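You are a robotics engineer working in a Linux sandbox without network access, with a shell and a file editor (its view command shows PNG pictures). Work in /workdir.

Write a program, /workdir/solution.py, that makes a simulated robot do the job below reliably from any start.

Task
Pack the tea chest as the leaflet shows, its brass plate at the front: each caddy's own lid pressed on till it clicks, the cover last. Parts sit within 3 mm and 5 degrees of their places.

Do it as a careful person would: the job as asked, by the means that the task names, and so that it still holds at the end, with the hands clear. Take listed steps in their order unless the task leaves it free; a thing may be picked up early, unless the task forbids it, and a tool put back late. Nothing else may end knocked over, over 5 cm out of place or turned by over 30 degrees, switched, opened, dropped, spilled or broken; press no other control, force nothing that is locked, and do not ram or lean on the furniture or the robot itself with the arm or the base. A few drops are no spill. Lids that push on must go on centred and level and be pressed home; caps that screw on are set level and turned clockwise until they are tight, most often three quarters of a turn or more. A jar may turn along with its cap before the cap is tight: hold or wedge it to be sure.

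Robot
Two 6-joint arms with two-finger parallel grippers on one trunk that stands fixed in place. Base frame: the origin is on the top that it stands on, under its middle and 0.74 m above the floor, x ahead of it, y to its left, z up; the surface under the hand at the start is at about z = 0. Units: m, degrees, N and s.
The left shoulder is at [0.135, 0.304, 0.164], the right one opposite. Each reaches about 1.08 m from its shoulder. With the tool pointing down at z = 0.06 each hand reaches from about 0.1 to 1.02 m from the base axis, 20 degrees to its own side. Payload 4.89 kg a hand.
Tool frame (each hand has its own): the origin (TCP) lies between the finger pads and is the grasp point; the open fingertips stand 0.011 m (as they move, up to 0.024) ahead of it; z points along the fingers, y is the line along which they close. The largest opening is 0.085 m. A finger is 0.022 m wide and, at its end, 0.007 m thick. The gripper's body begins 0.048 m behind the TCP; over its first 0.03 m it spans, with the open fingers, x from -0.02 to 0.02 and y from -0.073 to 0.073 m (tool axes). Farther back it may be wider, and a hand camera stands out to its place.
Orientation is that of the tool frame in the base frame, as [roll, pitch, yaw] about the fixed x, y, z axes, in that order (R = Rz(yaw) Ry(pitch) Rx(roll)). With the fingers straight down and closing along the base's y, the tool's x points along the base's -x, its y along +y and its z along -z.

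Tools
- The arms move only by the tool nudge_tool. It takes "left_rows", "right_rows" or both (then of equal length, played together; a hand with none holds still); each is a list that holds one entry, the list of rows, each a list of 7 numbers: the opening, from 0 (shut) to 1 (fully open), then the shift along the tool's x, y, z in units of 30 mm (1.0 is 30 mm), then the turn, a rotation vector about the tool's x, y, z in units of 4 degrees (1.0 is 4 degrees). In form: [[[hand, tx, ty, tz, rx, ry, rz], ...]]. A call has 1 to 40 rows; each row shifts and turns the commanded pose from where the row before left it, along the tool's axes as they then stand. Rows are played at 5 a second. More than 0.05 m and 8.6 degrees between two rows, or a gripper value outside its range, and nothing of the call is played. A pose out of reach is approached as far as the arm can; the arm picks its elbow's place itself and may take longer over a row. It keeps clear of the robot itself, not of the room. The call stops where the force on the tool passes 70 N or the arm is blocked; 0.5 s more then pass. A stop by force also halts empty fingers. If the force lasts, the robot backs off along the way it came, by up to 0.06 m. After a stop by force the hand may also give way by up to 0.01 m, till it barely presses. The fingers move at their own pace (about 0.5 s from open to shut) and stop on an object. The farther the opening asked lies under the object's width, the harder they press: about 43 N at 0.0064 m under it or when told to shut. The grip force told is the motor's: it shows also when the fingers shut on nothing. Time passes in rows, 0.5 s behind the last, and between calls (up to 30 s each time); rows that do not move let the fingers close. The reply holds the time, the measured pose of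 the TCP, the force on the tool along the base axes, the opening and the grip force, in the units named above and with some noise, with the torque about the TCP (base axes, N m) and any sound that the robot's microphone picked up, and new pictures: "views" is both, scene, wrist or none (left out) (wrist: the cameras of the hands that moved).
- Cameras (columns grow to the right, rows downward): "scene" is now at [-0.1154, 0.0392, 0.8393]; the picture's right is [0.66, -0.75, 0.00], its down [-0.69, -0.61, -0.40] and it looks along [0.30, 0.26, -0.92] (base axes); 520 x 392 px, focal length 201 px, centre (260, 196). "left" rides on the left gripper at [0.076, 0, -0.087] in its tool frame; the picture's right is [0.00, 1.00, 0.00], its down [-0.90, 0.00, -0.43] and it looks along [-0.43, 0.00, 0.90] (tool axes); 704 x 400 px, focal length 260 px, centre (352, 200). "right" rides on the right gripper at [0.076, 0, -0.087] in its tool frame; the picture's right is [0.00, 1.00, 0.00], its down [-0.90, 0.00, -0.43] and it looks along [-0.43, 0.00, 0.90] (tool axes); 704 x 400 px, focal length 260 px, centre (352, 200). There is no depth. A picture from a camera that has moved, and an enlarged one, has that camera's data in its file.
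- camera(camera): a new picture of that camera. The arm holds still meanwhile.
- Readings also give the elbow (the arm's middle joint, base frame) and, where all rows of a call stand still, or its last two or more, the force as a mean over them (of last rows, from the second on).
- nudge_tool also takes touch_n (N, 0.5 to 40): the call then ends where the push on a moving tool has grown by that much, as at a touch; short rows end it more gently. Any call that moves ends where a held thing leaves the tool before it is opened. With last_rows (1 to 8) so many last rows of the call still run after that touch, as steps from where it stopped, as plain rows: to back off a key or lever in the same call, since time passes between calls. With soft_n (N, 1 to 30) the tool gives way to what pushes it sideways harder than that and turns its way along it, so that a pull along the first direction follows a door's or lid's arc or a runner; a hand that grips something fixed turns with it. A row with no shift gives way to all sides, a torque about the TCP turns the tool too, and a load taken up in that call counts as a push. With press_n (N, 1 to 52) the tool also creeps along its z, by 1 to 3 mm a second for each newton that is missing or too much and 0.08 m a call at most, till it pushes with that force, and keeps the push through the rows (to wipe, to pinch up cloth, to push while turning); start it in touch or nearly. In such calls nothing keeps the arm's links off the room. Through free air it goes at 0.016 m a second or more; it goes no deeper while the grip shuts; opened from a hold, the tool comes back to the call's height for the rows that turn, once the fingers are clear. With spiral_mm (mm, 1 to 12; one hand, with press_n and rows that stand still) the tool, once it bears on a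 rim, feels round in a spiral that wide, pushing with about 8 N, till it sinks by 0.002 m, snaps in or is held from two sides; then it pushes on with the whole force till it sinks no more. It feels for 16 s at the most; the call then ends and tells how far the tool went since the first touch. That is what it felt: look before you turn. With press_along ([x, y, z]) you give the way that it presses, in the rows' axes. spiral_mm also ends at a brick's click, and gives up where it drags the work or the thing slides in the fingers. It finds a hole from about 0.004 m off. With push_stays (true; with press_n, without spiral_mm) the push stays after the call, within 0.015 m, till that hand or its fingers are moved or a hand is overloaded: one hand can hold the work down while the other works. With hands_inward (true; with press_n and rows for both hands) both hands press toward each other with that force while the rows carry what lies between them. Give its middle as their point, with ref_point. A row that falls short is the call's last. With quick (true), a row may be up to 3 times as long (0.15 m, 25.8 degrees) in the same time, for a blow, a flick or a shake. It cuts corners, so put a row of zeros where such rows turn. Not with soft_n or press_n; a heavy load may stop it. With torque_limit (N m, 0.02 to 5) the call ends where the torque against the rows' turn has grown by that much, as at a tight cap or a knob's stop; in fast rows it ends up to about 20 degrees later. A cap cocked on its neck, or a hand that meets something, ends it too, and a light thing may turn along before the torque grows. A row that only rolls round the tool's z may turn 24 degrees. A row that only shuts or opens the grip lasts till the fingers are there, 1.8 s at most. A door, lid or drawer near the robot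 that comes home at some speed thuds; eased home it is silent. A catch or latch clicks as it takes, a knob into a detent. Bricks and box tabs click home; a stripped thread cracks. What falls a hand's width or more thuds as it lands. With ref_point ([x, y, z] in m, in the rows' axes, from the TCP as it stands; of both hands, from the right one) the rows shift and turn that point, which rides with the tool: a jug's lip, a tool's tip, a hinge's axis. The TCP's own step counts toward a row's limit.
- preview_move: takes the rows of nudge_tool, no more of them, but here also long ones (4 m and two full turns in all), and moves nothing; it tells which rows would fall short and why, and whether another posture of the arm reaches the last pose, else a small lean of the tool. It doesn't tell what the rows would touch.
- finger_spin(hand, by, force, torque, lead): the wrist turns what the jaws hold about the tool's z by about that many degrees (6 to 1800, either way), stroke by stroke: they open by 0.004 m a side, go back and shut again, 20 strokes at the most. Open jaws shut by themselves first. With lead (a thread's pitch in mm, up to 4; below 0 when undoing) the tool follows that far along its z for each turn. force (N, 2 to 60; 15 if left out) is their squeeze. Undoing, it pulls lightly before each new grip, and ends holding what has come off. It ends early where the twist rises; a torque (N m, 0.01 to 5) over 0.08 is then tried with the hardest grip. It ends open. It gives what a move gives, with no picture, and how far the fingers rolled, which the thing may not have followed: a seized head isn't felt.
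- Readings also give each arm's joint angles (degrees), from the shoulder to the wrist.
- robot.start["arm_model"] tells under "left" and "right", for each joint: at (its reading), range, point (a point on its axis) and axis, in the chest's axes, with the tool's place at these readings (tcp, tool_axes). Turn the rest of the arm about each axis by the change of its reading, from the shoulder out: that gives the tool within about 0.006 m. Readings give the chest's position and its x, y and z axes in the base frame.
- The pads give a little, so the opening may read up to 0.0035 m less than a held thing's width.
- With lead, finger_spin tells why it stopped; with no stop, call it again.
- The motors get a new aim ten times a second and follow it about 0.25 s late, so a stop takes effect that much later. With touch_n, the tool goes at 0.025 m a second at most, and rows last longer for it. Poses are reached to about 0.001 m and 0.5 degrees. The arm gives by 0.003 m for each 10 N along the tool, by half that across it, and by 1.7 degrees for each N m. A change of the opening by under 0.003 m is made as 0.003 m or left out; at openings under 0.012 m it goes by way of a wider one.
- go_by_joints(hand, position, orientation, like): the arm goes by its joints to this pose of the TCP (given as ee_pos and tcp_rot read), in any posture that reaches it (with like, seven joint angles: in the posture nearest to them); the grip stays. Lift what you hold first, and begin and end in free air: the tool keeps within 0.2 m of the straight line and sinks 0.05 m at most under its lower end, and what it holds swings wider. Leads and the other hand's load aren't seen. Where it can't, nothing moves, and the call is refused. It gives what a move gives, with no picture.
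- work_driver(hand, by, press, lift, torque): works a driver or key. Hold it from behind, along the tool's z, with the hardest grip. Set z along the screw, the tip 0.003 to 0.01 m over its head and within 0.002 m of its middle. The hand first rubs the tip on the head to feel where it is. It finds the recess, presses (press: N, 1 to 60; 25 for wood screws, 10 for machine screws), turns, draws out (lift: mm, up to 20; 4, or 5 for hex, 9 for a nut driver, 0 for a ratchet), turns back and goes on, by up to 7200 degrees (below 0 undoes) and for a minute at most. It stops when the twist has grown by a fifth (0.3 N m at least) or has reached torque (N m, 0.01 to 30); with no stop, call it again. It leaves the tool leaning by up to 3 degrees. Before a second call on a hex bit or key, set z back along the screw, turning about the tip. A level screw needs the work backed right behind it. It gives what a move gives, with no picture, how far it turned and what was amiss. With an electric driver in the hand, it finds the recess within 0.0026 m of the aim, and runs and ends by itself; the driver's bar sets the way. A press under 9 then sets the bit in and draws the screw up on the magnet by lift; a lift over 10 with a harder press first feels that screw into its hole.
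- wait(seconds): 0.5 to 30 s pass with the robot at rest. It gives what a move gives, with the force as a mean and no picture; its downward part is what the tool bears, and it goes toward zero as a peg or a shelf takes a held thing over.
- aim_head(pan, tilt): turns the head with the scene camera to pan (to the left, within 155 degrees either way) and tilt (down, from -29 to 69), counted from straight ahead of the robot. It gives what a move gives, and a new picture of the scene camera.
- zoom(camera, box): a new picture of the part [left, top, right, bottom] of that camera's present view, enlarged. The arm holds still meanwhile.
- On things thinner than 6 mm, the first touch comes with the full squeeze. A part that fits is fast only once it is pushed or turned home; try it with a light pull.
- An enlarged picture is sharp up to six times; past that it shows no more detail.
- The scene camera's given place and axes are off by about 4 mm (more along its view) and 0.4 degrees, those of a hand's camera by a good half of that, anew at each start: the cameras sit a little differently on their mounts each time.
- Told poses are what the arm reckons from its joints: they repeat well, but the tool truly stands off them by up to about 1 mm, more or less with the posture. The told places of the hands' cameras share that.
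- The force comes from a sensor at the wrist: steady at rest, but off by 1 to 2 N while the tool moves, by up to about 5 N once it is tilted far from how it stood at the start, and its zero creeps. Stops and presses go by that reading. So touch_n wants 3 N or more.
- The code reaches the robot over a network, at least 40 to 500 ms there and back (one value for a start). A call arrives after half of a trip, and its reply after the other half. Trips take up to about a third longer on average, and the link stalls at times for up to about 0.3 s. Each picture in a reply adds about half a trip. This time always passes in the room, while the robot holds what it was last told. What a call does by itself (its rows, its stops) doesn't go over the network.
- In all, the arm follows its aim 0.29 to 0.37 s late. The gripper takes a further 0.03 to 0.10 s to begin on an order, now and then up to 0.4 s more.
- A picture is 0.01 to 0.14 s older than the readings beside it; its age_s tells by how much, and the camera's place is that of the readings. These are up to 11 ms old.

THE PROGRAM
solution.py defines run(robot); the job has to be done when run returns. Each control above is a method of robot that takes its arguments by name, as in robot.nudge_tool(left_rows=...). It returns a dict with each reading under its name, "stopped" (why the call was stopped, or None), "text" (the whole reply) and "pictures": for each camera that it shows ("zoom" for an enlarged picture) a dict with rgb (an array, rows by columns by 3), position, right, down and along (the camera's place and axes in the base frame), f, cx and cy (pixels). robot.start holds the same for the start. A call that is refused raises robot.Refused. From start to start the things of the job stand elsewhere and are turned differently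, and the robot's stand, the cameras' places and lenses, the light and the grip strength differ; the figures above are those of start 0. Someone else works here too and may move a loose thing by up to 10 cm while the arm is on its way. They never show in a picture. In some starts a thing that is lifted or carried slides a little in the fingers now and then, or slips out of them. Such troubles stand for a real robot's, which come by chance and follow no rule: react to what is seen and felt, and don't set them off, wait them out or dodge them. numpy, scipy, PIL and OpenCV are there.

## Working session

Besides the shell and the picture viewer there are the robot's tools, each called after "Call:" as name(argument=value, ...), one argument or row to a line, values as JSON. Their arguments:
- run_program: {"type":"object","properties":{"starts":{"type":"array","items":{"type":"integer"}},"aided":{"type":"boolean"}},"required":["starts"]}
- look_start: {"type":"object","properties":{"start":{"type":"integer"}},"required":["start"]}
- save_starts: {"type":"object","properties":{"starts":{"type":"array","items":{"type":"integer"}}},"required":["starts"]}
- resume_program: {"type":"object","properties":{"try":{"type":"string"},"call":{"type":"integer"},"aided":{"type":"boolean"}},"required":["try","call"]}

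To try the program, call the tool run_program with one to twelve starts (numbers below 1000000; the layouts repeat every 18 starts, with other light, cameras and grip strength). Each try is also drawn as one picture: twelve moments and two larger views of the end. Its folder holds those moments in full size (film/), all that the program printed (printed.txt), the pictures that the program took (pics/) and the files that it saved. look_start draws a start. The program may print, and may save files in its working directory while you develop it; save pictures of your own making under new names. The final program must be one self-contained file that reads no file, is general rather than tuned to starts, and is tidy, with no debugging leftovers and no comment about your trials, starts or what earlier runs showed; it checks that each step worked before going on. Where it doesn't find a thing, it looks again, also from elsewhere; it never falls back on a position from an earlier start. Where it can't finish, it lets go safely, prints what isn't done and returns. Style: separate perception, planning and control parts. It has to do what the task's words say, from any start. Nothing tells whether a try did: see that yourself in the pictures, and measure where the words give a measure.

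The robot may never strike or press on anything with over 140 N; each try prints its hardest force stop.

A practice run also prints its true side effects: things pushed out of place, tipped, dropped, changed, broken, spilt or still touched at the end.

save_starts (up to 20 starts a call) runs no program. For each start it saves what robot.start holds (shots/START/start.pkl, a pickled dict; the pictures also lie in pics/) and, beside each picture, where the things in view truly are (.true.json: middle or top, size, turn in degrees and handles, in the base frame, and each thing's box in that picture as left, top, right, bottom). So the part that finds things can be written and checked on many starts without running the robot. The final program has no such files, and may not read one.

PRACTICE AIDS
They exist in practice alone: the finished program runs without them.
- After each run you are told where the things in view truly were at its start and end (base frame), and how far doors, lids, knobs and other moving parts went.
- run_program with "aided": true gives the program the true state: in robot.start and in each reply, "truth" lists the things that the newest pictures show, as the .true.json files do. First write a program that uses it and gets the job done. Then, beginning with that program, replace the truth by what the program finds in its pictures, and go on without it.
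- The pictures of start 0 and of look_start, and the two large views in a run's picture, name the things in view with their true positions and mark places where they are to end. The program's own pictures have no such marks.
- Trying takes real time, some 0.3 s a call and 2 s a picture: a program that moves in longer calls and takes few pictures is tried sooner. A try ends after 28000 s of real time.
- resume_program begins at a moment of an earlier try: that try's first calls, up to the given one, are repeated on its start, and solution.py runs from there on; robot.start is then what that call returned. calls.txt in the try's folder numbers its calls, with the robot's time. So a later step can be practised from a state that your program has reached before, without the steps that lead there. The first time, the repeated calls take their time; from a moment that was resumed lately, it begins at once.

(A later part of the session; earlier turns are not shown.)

Call:
run_program(
  starts=[0,1,2,3,5,6,7,8,9,10,11,12],
  aided=true,
)

```text
start 0: the program ran to its end; ended at 1381 s after 831 calls; force stops 0; side effects: none; picture: runs/021_start0/film.png
truly, at the start (base frame, m): long divider middle [0.237, 0.62, 0.026], turned -90.0 degrees; short divider middle [0.197, 0.62, 0.026], turned -90.0 degrees; short divider middle [0.157, 0.62, 0.026], turned -90.0 degrees; green tea caddy middle [0.223, 0.137, 0.03], turned -2.0 degrees; red tea caddy middle [0.061, 0.156, 0.03], turned 16.0 degrees; yellow tea caddy middle [0.242, 0.204, 0.03], turned -90.0 degrees; blue tea caddy middle [0.101, 0.233, 0.03], turned -81.0 degrees; white tea caddy middle [0.183, 0.057, 0.03], turned -105.0 degrees; black tea caddy middle [0.135, 0.147, 0.03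], turned -99.0 degrees; chest cover middle [0.339, 0.668, 0.037], turned -96.0 degrees; green caddy lid middle [0.288, 0.023, 0.008], turned -91.0 degrees; red caddy lid middle [0.31, 0.221, 0.008], turned -100.0 degrees; yellow caddy lid middle [0.374, 0.298, 0.008], turned -9.0 degrees; blue caddy lid middle [0.38, 0.133, 0.008], turned -95.0 degrees; white caddy lid middle [0.392, 0.22, 0.008], turned -87.0 degrees; black caddy lid middle [0.374, 0.388, 0.008], turned -83.0 degrees
truly, at the end (base frame, m): long divider middle [0.239, 0.386, 0.03], turned 90.0 degrees; short divider middle [0.238, 0.415, 0.03], turned -180.0 degrees; short divider middle [0.239, 0.357, 0.03], turned 180.0 degrees; green tea caddy middle [0.265, 0.444, 0.038], turned -91.0 degrees; yellow tea caddy middle [0.268, 0.33, 0.038], turned -89.0 degrees; blue tea caddy middle [0.21, 0.444, 0.038], turned -90.0 degrees; black tea caddy middle [0.212, 0.329, 0.038], turned -91.0 degrees; chest cover middle [0.341, 0.667, 0.037], turned -59.0 degrees; green caddy lid middle [0.265, 0.444, 0.066], turned -47.0 degrees; red caddy lid middle [0.268, 0.387, 0.066], turned -145.0 degrees; yellow caddy lid middle [0.268, 0.33, 0.066], turned -54.0 degrees; blue caddy lid middle [0.21, 0.444, 0.066], turned 40.0 degrees; white caddy lid middle [0.209, 0.387, 0.066], turned -41.0 degrees; black caddy lid middle [0.212, 0.329, 0.066], turned -39.0 degrees; leaflet middle [0.541, 0.419, 0.133], turned -91.0 degrees; head band middle [0.162, 0.945, 0.043], turned -90.0 degrees
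yellow caddy: the yellow caddy was not under the hand
yellow caddy: the yellow caddy was not where it had been
blue lid: the right arm stopped: stopped in row 4 (left hand): the arm was blocked (arm near the other arm); the commanded pose is now the measured one
cover: it caught on a rim
cover: the cover was not seen in the hand
cover: it caught on a rim
cover: the cover was not seen in the hand
cover: it caught on a rim
cover: the cover was not seen in the hand
cover: it caught on a rim
Not done: cover
15 done real 1779 cpu 27 sim 1381 calls 831 pics 108

start 1: the program ran to its end; ended at 641 s after 484 calls; force stops 0; side effects: none; picture: runs/021_start1/film.png
truly, at the start (base frame, m): long divider middle [0.287, 0.62, 0.026], turned -90.0 degrees; short divider middle [0.247, 0.62, 0.026], turned -90.0 degrees; short divider middle [0.207, 0.62, 0.026], turned -90.0 degrees; green tea caddy middle [0.289, 0.148, 0.03], turned -81.0 degrees; red tea caddy middle [0.122, 0.161, 0.03], turned -88.0 degrees; yellow tea caddy middle [0.291, 0.241, 0.03], turned -83.0 degrees; blue tea caddy middle [0.162, 0.347, 0.03], turned -84.0 degrees; white tea caddy middle [0.202, 0.036, 0.03], turned -119.0 degrees; black tea caddy middle [0.197, 0.146, 0.03], turned -78.0 degrees; chest cover middle [0.414, 0.61, 0.037], turned -95.0 degrees; green caddy lid middle [0.299, 0.019, 0.008], turned -52.0 degrees; red caddy lid middle [0.375, 0.225, 0.008], turned -101.0 degrees; yellow caddy lid middle [0.433, 0.304, 0.008], turned -103.0 degrees; blue caddy lid middle [0.393, 0.149, 0.008], turned -95.0 degrees; white caddy lid middle [0.457, 0.225, 0.008], turned -81.0 degrees; black caddy lid middle [0.434, 0.453, 0.008], turned -110.0 degrees
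truly, at the end (base frame, m): long divider middle [0.29, 0.383, 0.03], turned -96.0 degrees; short divider middle [0.294, 0.413, 0.03], turned 174.0 degrees; short divider middle [0.287, 0.355, 0.03], turned 174.0 degrees; green tea caddy middle [0.323, 0.437, 0.057], turned -95.0 degrees; red tea caddy middle [0.319, 0.38, 0.039], turned -94.0 degrees; yellow tea caddy middle [0.313, 0.325, 0.038], turned -96.0 degrees; blue tea caddy middle [0.268, 0.444, 0.038], turned -95.0 degrees; white tea caddy middle [0.26, 0.387, 0.038], turned -95.0 degrees; black tea caddy middle [0.255, 0.331, 0.038], turned -96.0 degrees; chest cover middle [0.414, 0.61, 0.037], turned -95.0 degrees; green caddy lid middle [0.321, 0.42, 0.081], turned -104.0 degrees; red caddy lid middle [0.375, 0.225, 0.008], turned -101.0 degrees; yellow caddy lid middle [0.433, 0.304, 0.008], turned -103.0 degrees; blue caddy lid middle [0.393, 0.149, 0.008], turned -95.0 degrees; white caddy lid middle [0.457, 0.225, 0.008], turned -81.0 degrees; black caddy lid middle [0.434, 0.453, 0.008], turned -110.0 degrees
taking stock: the brass plate was not seen
taking stock: the brass plate was not seen
blue caddy: that was the white caddy
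blue caddy: that was the white caddy
blue caddy: that was the white caddy
blue caddy: that was the white caddy
green lid: it did not go home
green lid: the chest was not where it had been
green lid: the chest was not where it had been
green lid: the left arm stopped: it fell short
green lid: the green lid was not where it had been
green lid: the green lid was not where it had been
green lid: the green lid was not where it had been
Not done: green lid, red lid, yellow lid, blue lid, white lid, black lid, cover
9 done real 768 cpu 22 sim 641 calls 484 pics 88

start 2: the program ran to its end; ended at 1015 s after 707 calls; force stops 0; side effects: chest cover is still touched; picture: runs/021_start2/film.png
truly, at the start (base frame, m): long divider middle [0.287, 0.62, 0.026], turned -90.0 degrees; short divider middle [0.247, 0.62, 0.026], turned -90.0 degrees; short divider middle [0.207, 0.62, 0.026], turned -90.0 degrees; green tea caddy middle [0.294, 0.144, 0.03], turned -80.0 degrees; red tea caddy middle [0.108, 0.195, 0.03], turned -62.0 degrees; yellow tea caddy middle [0.293, 0.239, 0.03], turned -93.0 degrees; blue tea caddy middle [0.209, 0.233, 0.03], turned -73.0 degrees; white tea caddy middle [0.227, 0.048, 0.03], turned -38.0 degrees; black tea caddy middle [0.214, 0.139, 0.03], turned -77.0 degrees; chest cover middle [0.384, 0.649, 0.037], turned -83.0 degrees; green caddy lid middle [0.333, 0.067, 0.008], turned -80.0 degrees; red caddy lid middle [0.36, 0.233, 0.008], turned -85.0 degrees; yellow caddy lid middle [0.429, 0.311, 0.008], turned -87.0 degrees; blue caddy lid middle [0.397, 0.147, 0.008], turned -80.0 degrees; white caddy lid middle [0.445, 0.223, 0.008], turned -72.0 degrees; black caddy lid middle [0.408, 0.477, 0.008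], turned -116.0 degrees
truly, at the end (base frame, m): long divider middle [0.288, 0.387, 0.03], turned 90.0 degrees; short divider middle [0.288, 0.416, 0.03], turned 180.0 degrees; short divider middle [0.288, 0.358, 0.03], turned -180.0 degrees; green tea caddy middle [0.318, 0.446, 0.038], turned -91.0 degrees; red tea caddy middle [0.317, 0.387, 0.038], turned -89.0 degrees; yellow tea caddy middle [0.318, 0.33, 0.038], turned -90.0 degrees; blue tea caddy middle [0.259, 0.446, 0.038], turned -90.0 degrees; white tea caddy middle [0.26, 0.388, 0.038], turned -91.0 degrees; black tea caddy middle [0.259, 0.33, 0.038], turned -89.0 degrees; chest cover middle [0.289, 0.388, 0.07], turned -90.0 degrees; green caddy lid middle [0.318, 0.446, 0.066], turned -124.0 degrees; red caddy lid middle [0.317, 0.387, 0.066], turned -175.0 degrees; yellow caddy lid middle [0.318, 0.33, 0.066], turned -132.0 degrees; blue caddy lid middle [0.259, 0.446, 0.066], turned -126.0 degrees; white caddy lid middle [0.26, 0.388, 0.066], turned -116.0 degrees; black caddy lid middle [0.259, 0.33, 0.066], turned -161.0 degrees
taking stock: the brass plate was not seen
taking stock: the brass plate was not seen
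cover: the cover was not where it had been
cover: it was not seen in its seat
cover: the left arm stopped: stopped in row 4 (left hand): the arm was blocked (upper arm on something outside); the commanded pose is now the measured one
cover: the left arm stopped: stopped in row 2 (left hand): the arm was blocked (upper arm on something outside); the commanded pose is now the measured one
cover: the left arm stopped: stopped in row 2 (left hand): the arm was blocked; the commanded pose is now the measured one
cover: the left arm stopped: stopped in row 2 (left hand): the arm was blocked (upper arm on something outside); the commanded pose is now the measured one
cover: the left arm stopped: stopped in row 2 (left hand): the arm was blocked (upper arm on something outside); the commanded pose is now the measured one
Not done: cover
15 done real 1181 cpu 33 sim 1015 calls 707 pics 108

start 3: the program ran to its end; ended at 745 s after 608 calls; force stops 0; side effects: none; picture: runs/021_start3/film.png
truly, at the start (base frame, m): long divider middle [0.287, 0.22, 0.026], turned -90.0 degrees; short divider middle [0.247, 0.22, 0.026], turned -90.0 degrees; short divider middle [0.207, 0.22, 0.026], turned -90.0 degrees; green tea caddy middle [0.292, -0.246, 0.03], turned -93.0 degrees; red tea caddy middle [0.114, -0.221, 0.03], turned -59.0 degrees; yellow tea caddy middle [0.293, -0.151, 0.03], turned -89.0 degrees; blue tea caddy middle [0.148, -0.084, 0.03], turned -125.0 degrees; white tea caddy middle [0.192, -0.337, 0.03], turned -92.0 degrees; black tea caddy middle [0.206, -0.162, 0.03], turned -106.0 degrees; chest cover middle [0.394, 0.247, 0.037], turned -82.0 degrees; green caddy lid middle [0.356, -0.374, 0.008], turned -74.0 degrees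; red caddy lid middle [0.364, -0.178, 0.008], turned -91.0 degrees; yellow caddy lid middle [0.43, -0.1, 0.008], turned -98.0 degrees; blue caddy lid middle [0.366, -0.298, 0.008], turned -72.0 degrees; white caddy lid middle [0.442, -0.217, 0.008], turned -91.0 degrees; black caddy lid middle [0.403, 0.06, 0.008], turned -62.0 degrees
truly, at the end (base frame, m): long divider middle [0.29, -0.029, 0.03], turned 85.0 degrees; short divider middle [0.292, 0.001, 0.03], turned -5.0 degrees; short divider middle [0.287, -0.057, 0.03], turned 175.0 degrees; green tea caddy middle [0.32, 0.023, 0.058], turned -86.0 degrees; red tea caddy middle [0.318, -0.03, 0.038], turned -93.0 degrees; yellow tea caddy middle [0.315, -0.088, 0.038], turned -94.0 degrees; blue tea caddy middle [0.265, 0.032, 0.038], turned -94.0 degrees; white tea caddy middle [0.261, -0.025, 0.038], turned -94.0 degrees; black tea caddy middle [0.256, -0.084, 0.038], turned -94.0 degrees; chest cover middle [0.394, 0.247, 0.037], turned -82.0 degrees; green caddy lid middle [0.319, 0.009, 0.083], turned -163.0 degrees; red caddy lid middle [0.364, -0.178, 0.008], turned -91.0 degrees; yellow caddy lid middle [0.43, -0.1, 0.008], turned -98.0 degrees; blue caddy lid middle [0.366, -0.298, 0.008], turned -72.0 degrees; white caddy lid middle [0.442, -0.217, 0.008], turned -91.0 degrees; black caddy lid middle [0.403, 0.06, 0.008], turned -62.0 degrees
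green lid: it did not go home
green lid: the chest was not where it had been
green lid: the chest was not where it had been
green lid: the green lid was not where it had been
green lid: the green lid was not where it had been
green lid: the green lid was not where it had been
green lid: the green lid was not where it had been
Not done: green lid, red lid, yellow lid, blue lid, white lid, black lid, cover
9 done real 887 cpu 33 sim 745 calls 608 pics 131

start 5: the program ran to its end; ended at 675 s after 544 calls; force stops 0; side effects: none; picture: runs/021_start5/film.png
truly, at the start (base frame, m): long divider middle [0.287, 0.22, 0.026], turned -90.0 degrees; short divider middle [0.247, 0.22, 0.026], turned -90.0 degrees; short divider middle [0.207, 0.22, 0.026], turned -90.0 degrees; green tea caddy middle [0.298, -0.258, 0.03], turned -83.0 degrees; red tea caddy middle [0.119, -0.219, 0.03], turned -73.0 degrees; yellow tea caddy middle [0.282, -0.177, 0.03], turned -89.0 degrees; blue tea caddy middle [0.118, -0.109, 0.03], turned -86.0 degrees; white tea caddy middle [0.293, -0.344, 0.03], turned -92.0 degrees; black tea caddy middle [0.196, -0.16, 0.03], turned -68.0 degrees; chest cover middle [0.383, 0.329, 0.037], turned 93.0 degrees; green caddy lid middle [0.367, -0.345, 0.008], turned -83.0 degrees; red caddy lid middle [0.383, -0.182, 0.008], turned -92.0 degrees; yellow caddy lid middle [0.443, -0.1, 0.008], turned 172.0 degrees; blue caddy lid middle [0.4, -0.269, 0.008], turned -98.0 degrees; white caddy lid middle [0.447, -0.18, 0.008], turned -90.0 degrees; black caddy lid middle [0.44, -0.007, 0.008], turned -105.0 degrees
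truly, at the end (base frame, m): long divider middle [0.287, -0.016, 0.03], turned -90.0 degrees; short divider middle [0.288, 0.013, 0.03], turned 180.0 degrees; short divider middle [0.287, -0.045, 0.03], turned 180.0 degrees; green tea caddy middle [0.317, 0.042, 0.038], turned -90.0 degrees; red tea caddy middle [0.317, -0.016, 0.038], turned -90.0 degrees; yellow tea caddy middle [0.317, -0.075, 0.038], turned -90.0 degrees; blue tea caddy middle [0.26, 0.042, 0.038], turned -90.0 degrees; white tea caddy middle [0.259, -0.016, 0.038], turned -90.0 degrees; black tea caddy middle [0.258, -0.074, 0.038], turned -91.0 degrees; chest cover middle [0.287, -0.015, 0.071], turned 90.0 degrees; green caddy lid middle [0.317, 0.042, 0.066], turned -38.0 degrees; red caddy lid middle [0.317, -0.016, 0.066], turned -48.0 degrees; yellow caddy lid middle [0.317, -0.075, 0.066], turned 172.0 degrees; blue caddy lid middle [0.26, 0.042, 0.066], turned -53.0 degrees; white caddy lid middle [0.259, -0.016, 0.066], turned -45.0 degrees; black caddy lid middle [0.258, -0.074, 0.066], turned -59.0 degrees
black caddy: the black caddy was not under the hand
black caddy: the black caddy was not where it had been
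The tea chest is packed.
16 done real 805 cpu 20 sim 675 calls 544 pics 87

start 6: the program ran to its end; ended at 849 s after 566 calls; force stops 0; side effects: none; picture: runs/021_start6/film.png
truly, at the start (base frame, m): long divider middle [0.287, 0.22, 0.026], turned -90.0 degrees; short divider middle [0.247, 0.22, 0.026], turned -90.0 degrees; short divider middle [0.207, 0.22, 0.026], turned -90.0 degrees; green tea caddy middle [0.29, -0.244, 0.03], turned -85.0 degrees; red tea caddy middle [0.067, -0.197, 0.03], turned -17.0 degrees; yellow tea caddy middle [0.281, -0.16, 0.03], turned -80.0 degrees; blue tea caddy middle [0.115, -0.113, 0.03], turned -102.0 degrees; white tea caddy middle [0.198, -0.363, 0.03], turned -65.0 degrees; black tea caddy middle [0.167, -0.228, 0.03], turned -115.0 degrees; chest cover middle [0.374, 0.201, 0.037], turned -90.0 degrees; green caddy lid middle [0.396, -0.34, 0.008], turned -120.0 degrees; red caddy lid middle [0.372, -0.176, 0.008], turned -83.0 degrees; yellow caddy lid middle [0.412, -0.1, 0.008], turned -90.0 degrees; blue caddy lid middle [0.444, -0.254, 0.008], turned -64.0 degrees; white caddy lid middle [0.447, -0.18, 0.008], turned -90.0 degrees; black caddy lid middle [0.423, -0.02, 0.008], turned 164.0 degrees
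truly, at the end (base frame, m): long divider middle [0.287, -0.015, 0.03], turned -90.0 degrees; short divider middle [0.287, 0.014, 0.03], turned 0.0 degrees; short divider middle [0.287, -0.044, 0.03], turned 0.0 degrees; green tea caddy middle [0.316, 0.043, 0.038], turned -90.0 degrees; red tea caddy middle [0.316, -0.016, 0.038], turned -90.0 degrees; yellow tea caddy middle [0.317, -0.074, 0.038], turned -90.0 degrees; blue tea caddy middle [0.259, 0.042, 0.038], turned -89.0 degrees; white tea caddy middle [0.259, -0.016, 0.038], turned -90.0 degrees; black tea caddy middle [0.259, -0.074, 0.038], turned -92.0 degrees; chest cover middle [0.288, -0.015, 0.071], turned -90.0 degrees; green caddy lid middle [0.316, 0.043, 0.066], turned -165.0 degrees; red caddy lid middle [0.316, -0.016, 0.066], turned -128.0 degrees; yellow caddy lid middle [0.317, -0.074, 0.066], turned -134.0 degrees; blue caddy lid middle [0.259, 0.042, 0.066], turned -154.0 degrees; white caddy lid middle [0.259, -0.016, 0.066], turned -45.0 degrees; black caddy lid middle [0.259, -0.074, 0.066], turned 120.0 degrees
The tea chest is packed.
16 done real 1015 cpu 21 sim 849 calls 566 pics 89

start 7: the program ran to its end; ended at 748 s after 596 calls; force stops 0; side effects: none; picture: runs/021_start7/film.png
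truly, at the start (base frame, m): long divider middle [0.287, 0.67, 0.026], turned -90.0 degrees; short divider middle [0.247, 0.67, 0.026], turned -90.0 degrees; short divider middle [0.207, 0.67, 0.026], turned -90.0 degrees; green tea caddy middle [0.302, 0.204, 0.03], turned -95.0 degrees; red tea caddy middle [0.091, 0.168, 0.03], turned -69.0 degrees; yellow tea caddy middle [0.298, 0.285, 0.03], turned -81.0 degrees; blue tea caddy middle [0.156, 0.3, 0.03], turned -79.0 degrees; white tea caddy middle [0.266, 0.124, 0.03], turned -54.0 degrees; black tea caddy middle [0.188, 0.172, 0.03], turned -88.0 degrees; chest cover middle [0.385, 0.643, 0.037], turned -90.0 degrees; green caddy lid middle [0.442, 0.133, 0.008], turned -92.0 degrees; red caddy lid middle [0.375, 0.285, 0.008], turned -8.0 degrees; yellow caddy lid middle [0.408, 0.355, 0.008], turned 92.0 degrees; blue caddy lid middle [0.392, 0.203, 0.008], turned -90.0 degrees; white caddy lid middle [0.448, 0.271, 0.008], turned -96.0 degrees; black caddy lid middle [0.405, 0.43, 0.008], turned -111.0 degrees
truly, at the end (base frame, m): long divider middle [0.286, 0.434, 0.03], turned -90.0 degrees; short divider middle [0.286, 0.462, 0.03], turned -180.0 degrees; short divider middle [0.286, 0.405, 0.03], turned -180.0 degrees; green tea caddy middle [0.316, 0.493, 0.038], turned -90.0 degrees; red tea caddy middle [0.315, 0.434, 0.038], turned -91.0 degrees; yellow tea caddy middle [0.315, 0.376, 0.038], turned -89.0 degrees; blue tea caddy middle [0.258, 0.492, 0.038], turned -90.0 degrees; white tea caddy middle [0.257, 0.434, 0.038], turned -90.0 degrees; black tea caddy middle [0.258, 0.377, 0.038], turned -91.0 degrees; chest cover middle [0.385, 0.643, 0.037], turned -90.0 degrees; green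 caddy lid middle [0.316, 0.493, 0.066], turned -136.0 degrees; red caddy lid middle [0.315, 0.434, 0.066], turned -53.0 degrees; yellow caddy lid middle [0.315, 0.376, 0.066], turned 3.0 degrees; blue caddy lid middle [0.258, 0.492, 0.066], turned -134.0 degrees; white caddy lid middle [0.257, 0.434, 0.066], turned -141.0 degrees; black caddy lid middle [0.258, 0.377, 0.066], turned -155.0 degrees
green lid: the right arm stopped: it fell short
green lid: the right arm stopped: it fell short
green lid: the right arm stopped: it fell short
green lid: the right arm stopped: it fell short
green lid: the right arm stopped: it fell short
green lid: the right arm stopped: it fell short
green lid: the right arm stopped: it fell short
withdrawing: the right arm stopped: it fell short
withdrawing: the right arm stopped: it fell short
withdrawing: the right arm stopped: it fell short
withdrawing: the right arm stopped: it fell short
withdrawing: the right arm stopped: it fell short
withdrawing: the right arm stopped: it fell short
Not done: green lid, red lid, yellow lid, blue lid, white lid, black lid, cover
15 done real 891 cpu 29 sim 748 calls 596 pics 89

start 8: the program ran to its end; ended at 908 s after 608 calls; force stops 0; side effects: none; picture: runs/021_start8/film.png
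truly, at the start (base frame, m): long divider middle [0.337, 0.27, 0.026], turned -90.0 degrees; short divider middle [0.297, 0.27, 0.026], turned -90.0 degrees; short divider middle [0.257, 0.27, 0.026], turned -90.0 degrees; green tea caddy middle [0.332, -0.21, 0.03], turned -92.0 degrees; red tea caddy middle [0.135, -0.248, 0.03], turned -58.0 degrees; yellow tea caddy middle [0.334, -0.122, 0.03], turned -94.0 degrees; blue tea caddy middle [0.16, 0.001, 0.03], turned -124.0 degrees; white tea caddy middle [0.34, -0.317, 0.03], turned -63.0 degrees; black tea caddy middle [0.248, -0.238, 0.03], turned -98.0 degrees; chest cover middle [0.436, 0.259, 0.037], turned -93.0 degrees; green caddy lid middle [0.488, -0.223, 0.008], turned -86.0 degrees; red caddy lid middle [0.407, -0.119, 0.008], turned -91.0 degrees; yellow caddy lid middle [0.458, -0.054, 0.008], turned -92.0 degrees; blue caddy lid middle [0.405, -0.207, 0.008], turned -81.0 degrees; white caddy lid middle [0.476, -0.123, 0.008], turned -78.0 degrees; black caddy lid middle [0.47, 0.088, 0.008], turned 22.0 degrees
truly, at the end (base frame, m): long divider middle [0.337, 0.034, 0.03], turned -90.0 degrees; short divider middle [0.337, 0.063, 0.03], turned 180.0 degrees; short divider middle [0.337, 0.005, 0.03], turned 180.0 degrees; green tea caddy middle [0.367, 0.092, 0.038], turned -89.0 degrees; red tea caddy middle [0.366, 0.034, 0.038], turned -92.0 degrees; yellow tea caddy middle [0.366, -0.024, 0.038], turned -90.0 degrees; blue tea caddy middle [0.309, 0.091, 0.038], turned -90.0 degrees; white tea caddy middle [0.308, 0.034, 0.038], turned -90.0 degrees; black tea caddy middle [0.308, -0.024, 0.038], turned -96.0 degrees; chest cover middle [0.338, 0.034, 0.071], turned -90.0 degrees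; green caddy lid middle [0.367, 0.092, 0.066], turned -43.0 degrees; red caddy lid middle [0.366, 0.033, 0.066], turned -1.0 degrees; yellow caddy lid middle [0.366, -0.024, 0.066], turned -2.0 degrees; blue caddy lid middle [0.309, 0.091, 0.066], turned -36.0 degrees; white caddy lid middle [0.308, 0.034, 0.066], turned -34.0 degrees; black caddy lid middle [0.308, -0.024, 0.066], turned 65.0 degrees
red lid: it came to rest 7 mm above its seat
The tea chest is packed.
16 done real 1185 cpu 20 sim 908 calls 608 pics 85

start 9: the program ran to its end; ended at 742 s after 595 calls; force stops 0; side effects: none; picture: runs/021_start9/film.png
truly, at the start (base frame, m): long divider middle [0.337, 0.67, 0.026], turned -90.0 degrees; short divider middle [0.297, 0.67, 0.026], turned -90.0 degrees; short divider middle [0.257, 0.67, 0.026], turned -90.0 degrees; green tea caddy middle [0.337, 0.2, 0.03], turned -90.0 degrees; red tea caddy middle [0.177, 0.161, 0.03], turned -86.0 degrees; yellow tea caddy middle [0.332, 0.289, 0.03], turned -90.0 degrees; blue tea caddy middle [0.21, 0.306, 0.03], turned -76.0 degrees; white tea caddy middle [0.276, 0.099, 0.03], turned -80.0 degrees; black tea caddy middle [0.254, 0.2, 0.03], turned -90.0 degrees; chest cover middle [0.431, 0.669, 0.037], turned -96.0 degrees; green caddy lid middle [0.495, 0.105, 0.008], turned -105.0 degrees; red caddy lid middle [0.429, 0.284, 0.008], turned -96.0 degrees; yellow caddy lid middle [0.449, 0.364, 0.008], turned -96.0 degrees; blue caddy lid middle [0.431, 0.189, 0.008], turned -76.0 degrees; white caddy lid middle [0.511, 0.242, 0.008], turned -112.0 degrees; black caddy lid middle [0.45, 0.43, 0.008], turned -90.0 degrees
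truly, at the end (base frame, m): long divider middle [0.339, 0.437, 0.03], turned 90.0 degrees; short divider middle [0.339, 0.465, 0.03], turned -180.0 degrees; short divider middle [0.339, 0.408, 0.03], turned -180.0 degrees; green tea caddy middle [0.368, 0.496, 0.038], turned -90.0 degrees; red tea caddy middle [0.368, 0.437, 0.038], turned -91.0 degrees; yellow tea caddy middle [0.368, 0.379, 0.038], turned -90.0 degrees; blue tea caddy middle [0.31, 0.496, 0.038], turned -88.0 degrees; white tea caddy middle [0.31, 0.437, 0.038], turned -89.0 degrees; black tea caddy middle [0.31, 0.379, 0.038], turned -91.0 degrees; chest cover middle [0.338, 0.436, 0.071], turned -90.0 degrees; green caddy lid middle [0.368, 0.496, 0.066], turned -149.0 degrees; red caddy lid middle [0.368, 0.437, 0.066], turned -142.0 degrees; yellow caddy lid middle [0.368, 0.379, 0.066], turned -141.0 degrees; blue caddy lid middle [0.31, 0.496, 0.066], turned -121.0 degrees; white caddy lid middle [0.31, 0.437, 0.066], turned -157.0 degrees; black caddy lid middle [0.31, 0.379, 0.066], turned -135.0 degrees
taking stock: the brass plate was not seen
yellow lid: the left arm stopped: stopped in row 2 (left hand): the force on the tool changed by as much as was asked; the commanded pose now lies on the row's line, as far along as the tool got
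yellow lid: the left arm stopped: stopped in row 2 (left hand): the force on the tool changed by as much as was asked; the commanded pose now lies on the row's line, as far along as the tool got
black lid: the black lid was not where it had been
The tea chest is packed.
16 done real 912 cpu 24 sim 742 calls 595 pics 98

start 10: the program ran to its end; ended at 143 s after 115 calls; force stops 0; side effects: none; picture: runs/021_start10/film.png
truly, at the start (base frame, m): long divider middle [0.287, 0.22, 0.026], turned -90.0 degrees; short divider middle [0.247, 0.22, 0.026], turned -90.0 degrees; short divider middle [0.207, 0.22, 0.026], turned -90.0 degrees; green tea caddy middle [0.296, -0.259, 0.03], turned -90.0 degrees; red tea caddy middle [0.075, -0.249, 0.03], turned -75.0 degrees; yellow tea caddy middle [0.28, -0.162, 0.03], turned -83.0 degrees; blue tea caddy middle [0.159, -0.075, 0.03], turned -105.0 degrees; white tea caddy middle [0.203, -0.335, 0.03], turned -67.0 degrees; black tea caddy middle [0.211, -0.24, 0.03], turned -115.0 degrees; chest cover middle [0.389, 0.218, 0.037], turned -85.0 degrees; green caddy lid middle [0.367, -0.349, 0.008], turned -105.0 degrees; red caddy lid middle [0.373, -0.179, 0.008], turned -87.0 degrees; yellow caddy lid middle [0.436, -0.107, 0.008], turned -72.0 degrees; blue caddy lid middle [0.397, -0.259, 0.008], turned -79.0 degrees; white caddy lid middle [0.447, -0.18, 0.008], turned -90.0 degrees; black caddy lid middle [0.42, 0.04, 0.008], turned -106.0 degrees
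truly, at the end (base frame, m): long divider middle [0.286, -0.015, 0.03], turned -90.0 degrees; short divider middle [0.236, 0.163, 0.017], turned -103.0 degrees; short divider middle [0.205, 0.22, 0.026], turned -90.0 degrees; green tea caddy middle [0.296, -0.259, 0.03], turned -90.0 degrees; red tea caddy middle [0.075, -0.249, 0.03], turned -75.0 degrees; yellow tea caddy middle [0.28, -0.162, 0.03], turned -83.0 degrees; blue tea caddy middle [0.159, -0.075, 0.03], turned -105.0 degrees; white tea caddy middle [0.203, -0.335, 0.03], turned -67.0 degrees; black tea caddy middle [0.211, -0.24, 0.03], turned -115.0 degrees; chest cover middle [0.389, 0.218, 0.037], turned -85.0 degrees; green caddy lid middle [0.367, -0.349, 0.008], turned -105.0 degrees; red caddy lid middle [0.373, -0.179, 0.008], turned -87.0 degrees; yellow caddy lid middle [0.436, -0.107, 0.008], turned -72.0 degrees; blue caddy lid middle [0.397, -0.259, 0.008], turned -79.0 degrees; white caddy lid middle [0.447, -0.18, 0.008], turned -90.0 degrees; black caddy lid middle [0.42, 0.04, 0.008], turned -106.0 degrees
first short divider: the left arm stopped: stopped in row 8 (left hand): the held thing left the tool; the commanded pose is now the measured one
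first short divider: the first short divider was not where it had been
first short divider: the first short divider was not where it had been
first short divider: the first short divider was not where it had been
first short divider: the first short divider was not where it had been
first short divider: the first short divider was not where it had been
first short divider: the first short divider was not where it had been
Not done: first short divider, second short divider, green caddy, red caddy, yellow caddy, blue caddy, white caddy, black caddy, green lid, red lid, yellow lid, blue lid, white lid, black lid, cover
1 done real 149 cpu 6 sim 143 calls 115 pics 29

start 11: the program ran to its end; ended at 675 s after 544 calls; force stops 0; side effects: none; picture: runs/021_start11/film.png
truly, at the start (base frame, m): long divider middle [0.337, 0.27, 0.026], turned -90.0 degrees; short divider middle [0.297, 0.27, 0.026], turned -90.0 degrees; short divider middle [0.257, 0.27, 0.026], turned -90.0 degrees; green tea caddy middle [0.332, -0.205, 0.03], turned -180.0 degrees; red tea caddy middle [0.143, -0.246, 0.03], turned -75.0 degrees; yellow tea caddy middle [0.34, -0.12, 0.03], turned -88.0 degrees; blue tea caddy middle [0.176, -0.071, 0.03], turned -70.0 degrees; white tea caddy middle [0.245, -0.295, 0.03], turned -102.0 degrees; black tea caddy middle [0.197, -0.15, 0.03], turned -66.0 degrees; chest cover middle [0.424, 0.285, 0.037], turned -89.0 degrees; green caddy lid middle [0.422, -0.302, 0.008], turned 176.0 degrees; red caddy lid middle [0.409, -0.129, 0.008], turned -99.0 degrees; yellow caddy lid middle [0.459, -0.039, 0.008], turned -83.0 degrees; blue caddy lid middle [0.441, -0.228, 0.008], turned -94.0 degrees; white caddy lid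 middle [0.478, -0.157, 0.008], turned 178.0 degrees; black caddy lid middle [0.461, 0.08, 0.008], turned -101.0 degrees
truly, at the end (base frame, m): long divider middle [0.338, 0.034, 0.03], turned -90.0 degrees; short divider middle [0.337, 0.063, 0.03], turned 0.0 degrees; short divider middle [0.337, 0.005, 0.03], turned 0.0 degrees; green tea caddy middle [0.368, 0.091, 0.038], turned -90.0 degrees; red tea caddy middle [0.367, 0.034, 0.038], turned -92.0 degrees; yellow tea caddy middle [0.367, -0.024, 0.038], turned -91.0 degrees; blue tea caddy middle [0.309, 0.092, 0.038], turned -91.0 degrees; white tea caddy middle [0.309, 0.034, 0.038], turned -90.0 degrees; black tea caddy middle [0.309, -0.024, 0.038], turned -89.0 degrees; chest cover middle [0.338, 0.034, 0.071], turned -90.0 degrees; green caddy lid middle [0.368, 0.091, 0.066], turned 87.0 degrees; red caddy lid middle [0.367, 0.034, 0.066], turned -54.0 degrees; yellow caddy lid middle [0.367, -0.024, 0.066], turned -128.0 degrees; blue caddy lid middle [0.309, 0.092, 0.066], turned -140.0 degrees; white caddy lid middle [0.309, 0.034, 0.066], turned 134.0 degrees; black caddy lid middle [0.309, -0.024, 0.066], turned -146.0 degrees
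red caddy: the red caddy was not under the hand
red caddy: the red caddy was not where it had been
The tea chest is packed.
16 done real 818 cpu 21 sim 675 calls 544 pics 88

start 12: the program ran to its end; ended at 1203 s after 767 calls; force stops 0; side effects: none; picture: runs/021_start12/film.png
truly, at the start (base frame, m): long divider middle [0.337, 0.27, 0.026], turned -90.0 degrees; short divider middle [0.297, 0.27, 0.026], turned -90.0 degrees; short divider middle [0.257, 0.27, 0.026], turned -90.0 degrees; green tea caddy middle [0.328, -0.194, 0.03], turned -91.0 degrees; red tea caddy middle [0.151, -0.239, 0.03], turned -124.0 degrees; yellow tea caddy middle [0.342, -0.121, 0.03], turned -92.0 degrees; blue tea caddy middle [0.182, -0.013, 0.03], turned -124.0 degrees; white tea caddy middle [0.31, -0.308, 0.03], turned -109.0 degrees; black tea caddy middle [0.243, -0.124, 0.03], turned -126.0 degrees; chest cover middle [0.435, 0.262, 0.037], turned -95.0 degrees; green caddy lid middle [0.431, -0.322, 0.008], turned 70.0 degrees; red caddy lid middle [0.409, -0.13, 0.008], turned -90.0 degrees; yellow caddy lid middle [0.482, -0.055, 0.008], turned -119.0 degrees; blue caddy lid middle [0.469, -0.214, 0.008], turned -73.0 degrees; white caddy lid middle [0.484, -0.134, 0.008], turned -89.0 degrees; black caddy lid middle [0.457, 0.056, 0.008], turned -127.0 degrees
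truly, at the end (base frame, m): long divider middle [0.336, 0.035, 0.03], turned -90.0 degrees; short divider middle [0.336, 0.063, 0.03], turned 0.0 degrees; green tea caddy middle [0.365, 0.093, 0.038], turned -90.0 degrees; red tea caddy middle [0.365, 0.035, 0.038], turned -90.0 degrees; yellow tea caddy middle [0.315, -0.255, 0.024], turned -128.0 degrees; blue tea caddy middle [0.182, -0.013, 0.03], turned -124.0 degrees; white tea caddy middle [0.31, -0.309, 0.03], turned -109.0 degrees; black tea caddy middle [0.243, -0.124, 0.03], turned -126.0 degrees; chest cover middle [0.435, 0.262, 0.037], turned -95.0 degrees; green caddy lid middle [0.431, -0.322, 0.008], turned 70.0 degrees; red caddy lid middle [0.433, -0.112, 0.008], turned -96.0 degrees; yellow caddy lid middle [0.482, -0.055, 0.008], turned -119.0 degrees; blue caddy lid middle [0.469, -0.214, 0.008], turned -73.0 degrees; white caddy lid middle [0.484, -0.134, 0.008], turned -89.0 degrees; black caddy lid middle [0.457, 0.056, 0.008], turned -127.0 degrees; leaflet middle [0.466, 0.835, 0.133], turned -90.0 degrees
yellow caddy: the left arm stopped: stopped in row 2 (left hand): the held thing left the tool; the commanded pose is now the measured one
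yellow caddy: not found: yellow caddy
yellow caddy: not found: yellow caddy
yellow caddy: not found: yellow caddy
yellow caddy: not found: yellow caddy
yellow caddy: not found: yellow caddy
yellow caddy: not found: yellow caddy
Not done: yellow caddy, blue caddy, white caddy, black caddy, green lid, red lid, yellow lid, blue lid, white lid, black lid, cover
5 done real 1176 cpu 74 sim 1203 calls 767 pics 208
```

```bash
cd /workdir
cut -c1-175 runs/021_start10/log.txt | sed -n '/examine first short/,$p' | head -14; echo; cut -c1-175 runs/021_start12/log.txt | sed -n '/examine yellow caddy/,$p' | head -20;  echo; cut -c1-175 runs/021_start1/log.txt | sed -n '/examine green caddy/,/examine red caddy/p'; cut -c1-175 runs/021_start3/log.txt | sed -n '/examine green caddy/,/examine red caddy/p'
```

```text
[65 88s] examine first short divider
[68 90s]  picture#15 left (229.8,221.2,159.8 y-0.5 t0.1) f620
[68 90s]   fit#15 refit short divider 0.93 (247.4,220.7,4.0 y-0.4 t0.0) moved[-0.2 -0.   0. ] err[0.4 0.7 0. ] dyaw -0.4 TILT 0 short
[68 90s] plan first short divider 
[69 90s]   -> left pick (247.3,198.7,44.9 y89.6 t0.0) drop (265.2,15.1,48.8 y-0.7 t0.0) w 0.004
[69 90s] grasp first short divider left  chest
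[71 95s]  picture#16 left (246.9,198.6,105.6 y89.5 t0.2) f531
[71 95s]   fit#16 refit short divider 0.93 (247.1,220.8,4.0 y-0.5 t0.0) moved[-0.3  0.1  0. ] err[0.1 0.8 0. ] dyaw -0.5 TILT 0 short
[73 99s]       at (246.8,198.7,45.6 y89.5 t0.2) aim [247.  198.8  44.9] F [ 0.8 -0.5  1.5] M [ 8. 14.  2.] 6
[74 100s]   gap 0.004
[74 100s] bring_over first short divider 
[77 104s]    stopped stopped in row 8 (left hand): the held thing left the tool; the commanded pose is now the measured one heard None gap 0.0 0.0851
[77 104s] SETBACK bring_over the left arm stopped: stopped in row 8 (left hand): the held thing left the tool; the commanded pose is now the measured one
[77 104s] SETBACK install the left arm stopped: stopped in row 8 (left hand): the held thing left the tool; the commanded pose is now the measured one

[186 290s] examine yellow caddy
[189 293s]  picture#32 left (328.8,-124.4,164.2 y0.1 t0.0) f620
[189 293s]   fit#32 refit caddy 0.92 (343.9,-121.8,0.0 y-0.0 t0.0) moved[-2.8  2.1  0. ] err[ 1.9 -0.8  0.3] dyaw 2.0 TILT 0 yellow
[189 293s] read_label  yellow caddy
[189 293s]   label True err[ 1.9 -0.8  0.3] dyaw -0.3 TILT 0 yellow
[189 293s] plan yellow caddy 
[190 293s]   -> left pick (343.9,-121.8,73.8 y42.7 t0.0) drop (368.0,-23.4,81.7 y45.4 t0.0) w 0.043
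[190 293s] grasp yellow caddy left  chest
[192 297s]  picture#33 left (343.9,-121.5,105.2 y42.8 t0.1) f620
[192 297s]   fit#33 refit caddy 0.91 (343.8,-121.5,0.0 y-2.3 t0.0) moved[-0.2  0.3  0. ] err[ 1.8 -0.5  0.3] dyaw -0.3 TILT 0 yellow
[194 301s]       at (344.1,-121.2,73.5 y42.8 t0.1) aim [ 343.8 -121.5   73.8] F [-0.4  0.2  0.8] M [-2. -8.  1.] 6
[195 303s]   gap 0.0429
[195 303s] bring_over yellow caddy 
[196 304s]    stopped stopped in row 2 (left hand): the held thing left the tool; the commanded pose is now the measured one heard None gap 0.0 0.0851
[196 304s] SETBACK bring_over the left arm stopped: stopped in row 2 (left hand): the held thing left the tool; the commanded pose is now the measured one
[196 304s] SETBACK install the left arm stopped: stopped in row 2 (left hand): the held thing left the tool; the commanded pose is now the measured one
[197 306s]       at (343.9,-121.5,159.0 y42.8 t0.2) aim [ 343.8 -121.5  159.1] F [-1.   0.7  0.1] M [ -9. -13.  -2.]
[197 306s] install yellow caddy
[197 306s] examine yellow caddy
[200 308s]  picture#34 left (326.5,-121.5,164.3 y0.1 t0.2) f620

[145 201s] examine green caddy
[148 205s]  picture#27 left (271.6,146.8,164.7 y-0.2 t0.1) f620
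[148 205s]   fit#27 refit caddy 0.89 (289.5,147.8,0.0 y-0.0 t0.0) moved[0.9 1.2 0. ] err[ 0.5 -0.2  0.3] dyaw -9.0 TILT 0 green
[148 205s] read_label  green caddy
[148 205s]   label True err[ 0.5 -0.2  0.2] dyaw -0.0 TILT 0 green
[148 205s] plan green caddy 
[149 205s]   -> left pick (289.5,147.8,73.8 y9.0 t0.0) drop (316.0,442.9,82.2 y-0.0 t0.0) w 0.043
[149 205s] grasp green caddy left  chest
[151 207s]  picture#28 left (289.4,148.3,105.2 y9.0 t0.1) f620
[151 207s]   fit#28 refit caddy 0.94 (289.7,147.9,0.0 y9.0 t0.0) moved[0.2 0.2 0. ] err[ 0.7 -0.1  0.2] dyaw -0.0 TILT 0 green
[153 210s]       at (289.7,148.1,74.2 y9.0 t0.1) aim [289.7 147.9  73.8] F [ 0.2 -0.1 -0.6] M [ 0.  3. -2.] 6
[154 212s]   gap 0.0429
[154 212s] bring_over green caddy 
[158 216s]  picture#29 left (350.4,443.2,173.3 y-0.0 t0.1) f322
[158 216s]   fit#29 fit_held caddy 0.88 (350.9,442.6,98.8 y-0.0 t0.1) moved[ 0.4 -0.4  0. ] err[ 0.8 -0.3  0.1] dyaw -0.0 TILT 0 green
[158 216s]   fit#29 fit_held caddy 0.90 (350.9,442.6,98.7 y-0.0 t0.1) moved[ 0.4 -0.4 -0.1] err[ 0.9 -0.3 -0.1] dyaw -0.0 TILT 0 green
[158 216s]   fit#29 refit chest 0.79 (286.9,385.4,0.9 y-0.1 t0.0) moved[-0.   0.6  0.5] 
[158 216s] set_down  
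[160 218s]       at (315.2,444.2,132.2 y-0.0 t0.1) aim [315.7 443.8 132.4] F [ 0.3  0.3 -1.2] M [-1. -1. -1.]
[161 220s]       at (315.6,444.3,126.1 y-0.0 t0.1) aim [315.7 443.8 126.1] F [ 0.2  0.2 -0.7] M [-4.  0. -2.]
[162 221s]       at (315.3,444.1,124.4 y-0.0 t0.1) aim [315.7 443.8 124.4] F [-0.1  0.3 -0.6] M [-7. -2. -2.]
[163 224s]       at (315.4,444.1,84.6 y-0.0 t0.1) aim [315.7 443.8  84.4] F [ 0.   0.2 -1. ] M [-1. -3. -1.] 5
[164 225s]       at (315.3,444.2,82.4 y-0.0 t0.1) aim [315.7 443.8  82.6] F [-0.4 -0.1  0.1] M [ 1. -7. -1.]
[165 226s]       at (315.4,444.2,82.3 y0.0 t0.0) aim [315.7 443.8  80.6] F [-1.5 -1.4  5.6] M [ 7. -1.  0.]
[168 229s]   => set_down -1.1
[168 229s] check_seated green caddy
[168 229s] offset_from_seat green caddy
[171 233s]  picture#30 left (286.8,368.2,155.7 y90.2 t0.1) f430
[171 233s]   fit#30 refit chest 0.90 (287.0,384.7,0.2 y-0.0 t0.0) moved[ 0.  -0.7 -0.7] 
[171 233s]   fit#30 refit caddy 0.87 (314.8,444.0,8.2 y-0.0 t0.0) moved[-1.2  1.3  0. ] err[-0.2  0.   0.5] dyaw -0.0 TILT 0 green
[171 233s]   => offset_from_seat 1.8
[171 233s] install red caddy
[171 233s] examine red caddy
[132 166s] examine green caddy
[136 173s]  picture#24 right (276.4,-247.7,163.6 y-0.2 t0.2) f620
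[136 173s]   fit#24 refit caddy 0.94 (292.6,-245.3,0.0 y-0.0 t0.0) moved[-0.8  2.5  0. ] err[0.6 0.7 0.3] dyaw 3.0 TILT 0 green
[136 173s] read_label  green caddy
[136 173s]   label True err[0.6 0.7 0.2] dyaw 0.3 TILT 0 green
[136 173s] plan green caddy 
[137 173s]   -> right pick (292.6,-245.3,73.8 y-2.7 t0.0) drop (316.9,43.9,81.5 y-0.0 t0.0) w 0.043
[137 173s] grasp green caddy right  chest
[139 176s]  picture#25 right (292.7,-245.6,105.2 y-2.5 t0.3) f620
[139 176s]   fit#25 refit caddy 0.96 (292.8,-245.7,0.0 y-2.7 t0.0) moved[ 0.1 -0.4  0. ] err[0.8 0.3 0.2] dyaw 0.3 TILT 0 green
[141 179s]       at (292.8,-245.5,74.0 y-3.0 t0.2) aim [ 292.8 -245.7   73.8] F [-0.2  0.3  0.3] M [-4. -2.  2.] 6
[142 180s]   gap 0.0428
[142 180s] bring_over green caddy 
[146 184s]  picture#26 right (352.5,43.6,172.9 y-0.1 t0.1) f322
[146 184s]   fit#26 fit_held caddy 0.87 (352.7,44.2,98.5 y-0.1 t0.1) moved[ 0.1  0.7 -0. ] err[ 0.6  1.2 -0.3] dyaw -0.1 TILT 0 green
[146 184s]   fit#26 fit_held caddy 0.87 (352.7,44.1,98.4 y-0.1 t0.1) moved[ 0.1  0.7 -0.1] err[ 0.7  1.2 -0.4] dyaw -0.1 TILT 0 green
[146 184s]   fit#26 refit chest 0.81 (287.9,-14.4,0.2 y0.2 t0.0) moved[-0.  -0.3  0.4] 
[146 184s] set_down  
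[148 187s]       at (317.0,42.4,131.3 y0.4 t0.1) aim [316.6  43.  131.6] F [ 0.1  1.  -0.9] M [-12.  -1.   0.]
[149 188s]       at (317.2,42.5,125.1 y0.4 t0.1) aim [316.6  43.  125.3] F [-0.2  0.1 -0.5] M [-2. -3.  1.]
[150 189s]       at (317.1,42.3,124.0 y0.4 t0.1) aim [316.6  43.  123.6] F [-0.5 -0.  -0.4] M [-1. -7.  0.]
[151 192s]       at (316.9,42.6,83.3 y0.4 t0.1) aim [316.6  43.   83.6] F [ 0.4  0.8 -0.1] M [-8.  6.  0.] 5
[152 193s]       at (317.0,42.5,82.3 y0.4 t0.1) aim [316.6  43.   81.3] F [-0.6 -0.2  3.3] M [-11.   1.   0.]
[155 196s]   => set_down -0.3
[155 196s] check_seated green caddy
[155 196s] offset_from_seat green caddy
[158 198s]  picture#27 right (273.1,-23.6,155.3 y29.7 t0.2) f398
[158 198s]   fit#27 refit chest 0.86 (288.2,-14.3,-0.2 y0.2 t0.0) moved[ 0.3  0.1 -0.4] 
[158 198s]   fit#27 refit caddy 0.87 (316.9,43.4,7.8 y0.2 t0.0) moved[-0.  -0.5 -0. ] err[0.9 1.4 0. ] dyaw 0.2 TILT 0 green
[158 198s]   => offset_from_seat 0.5
[158 198s] install red caddy
[158 198s] examine red caddy
```

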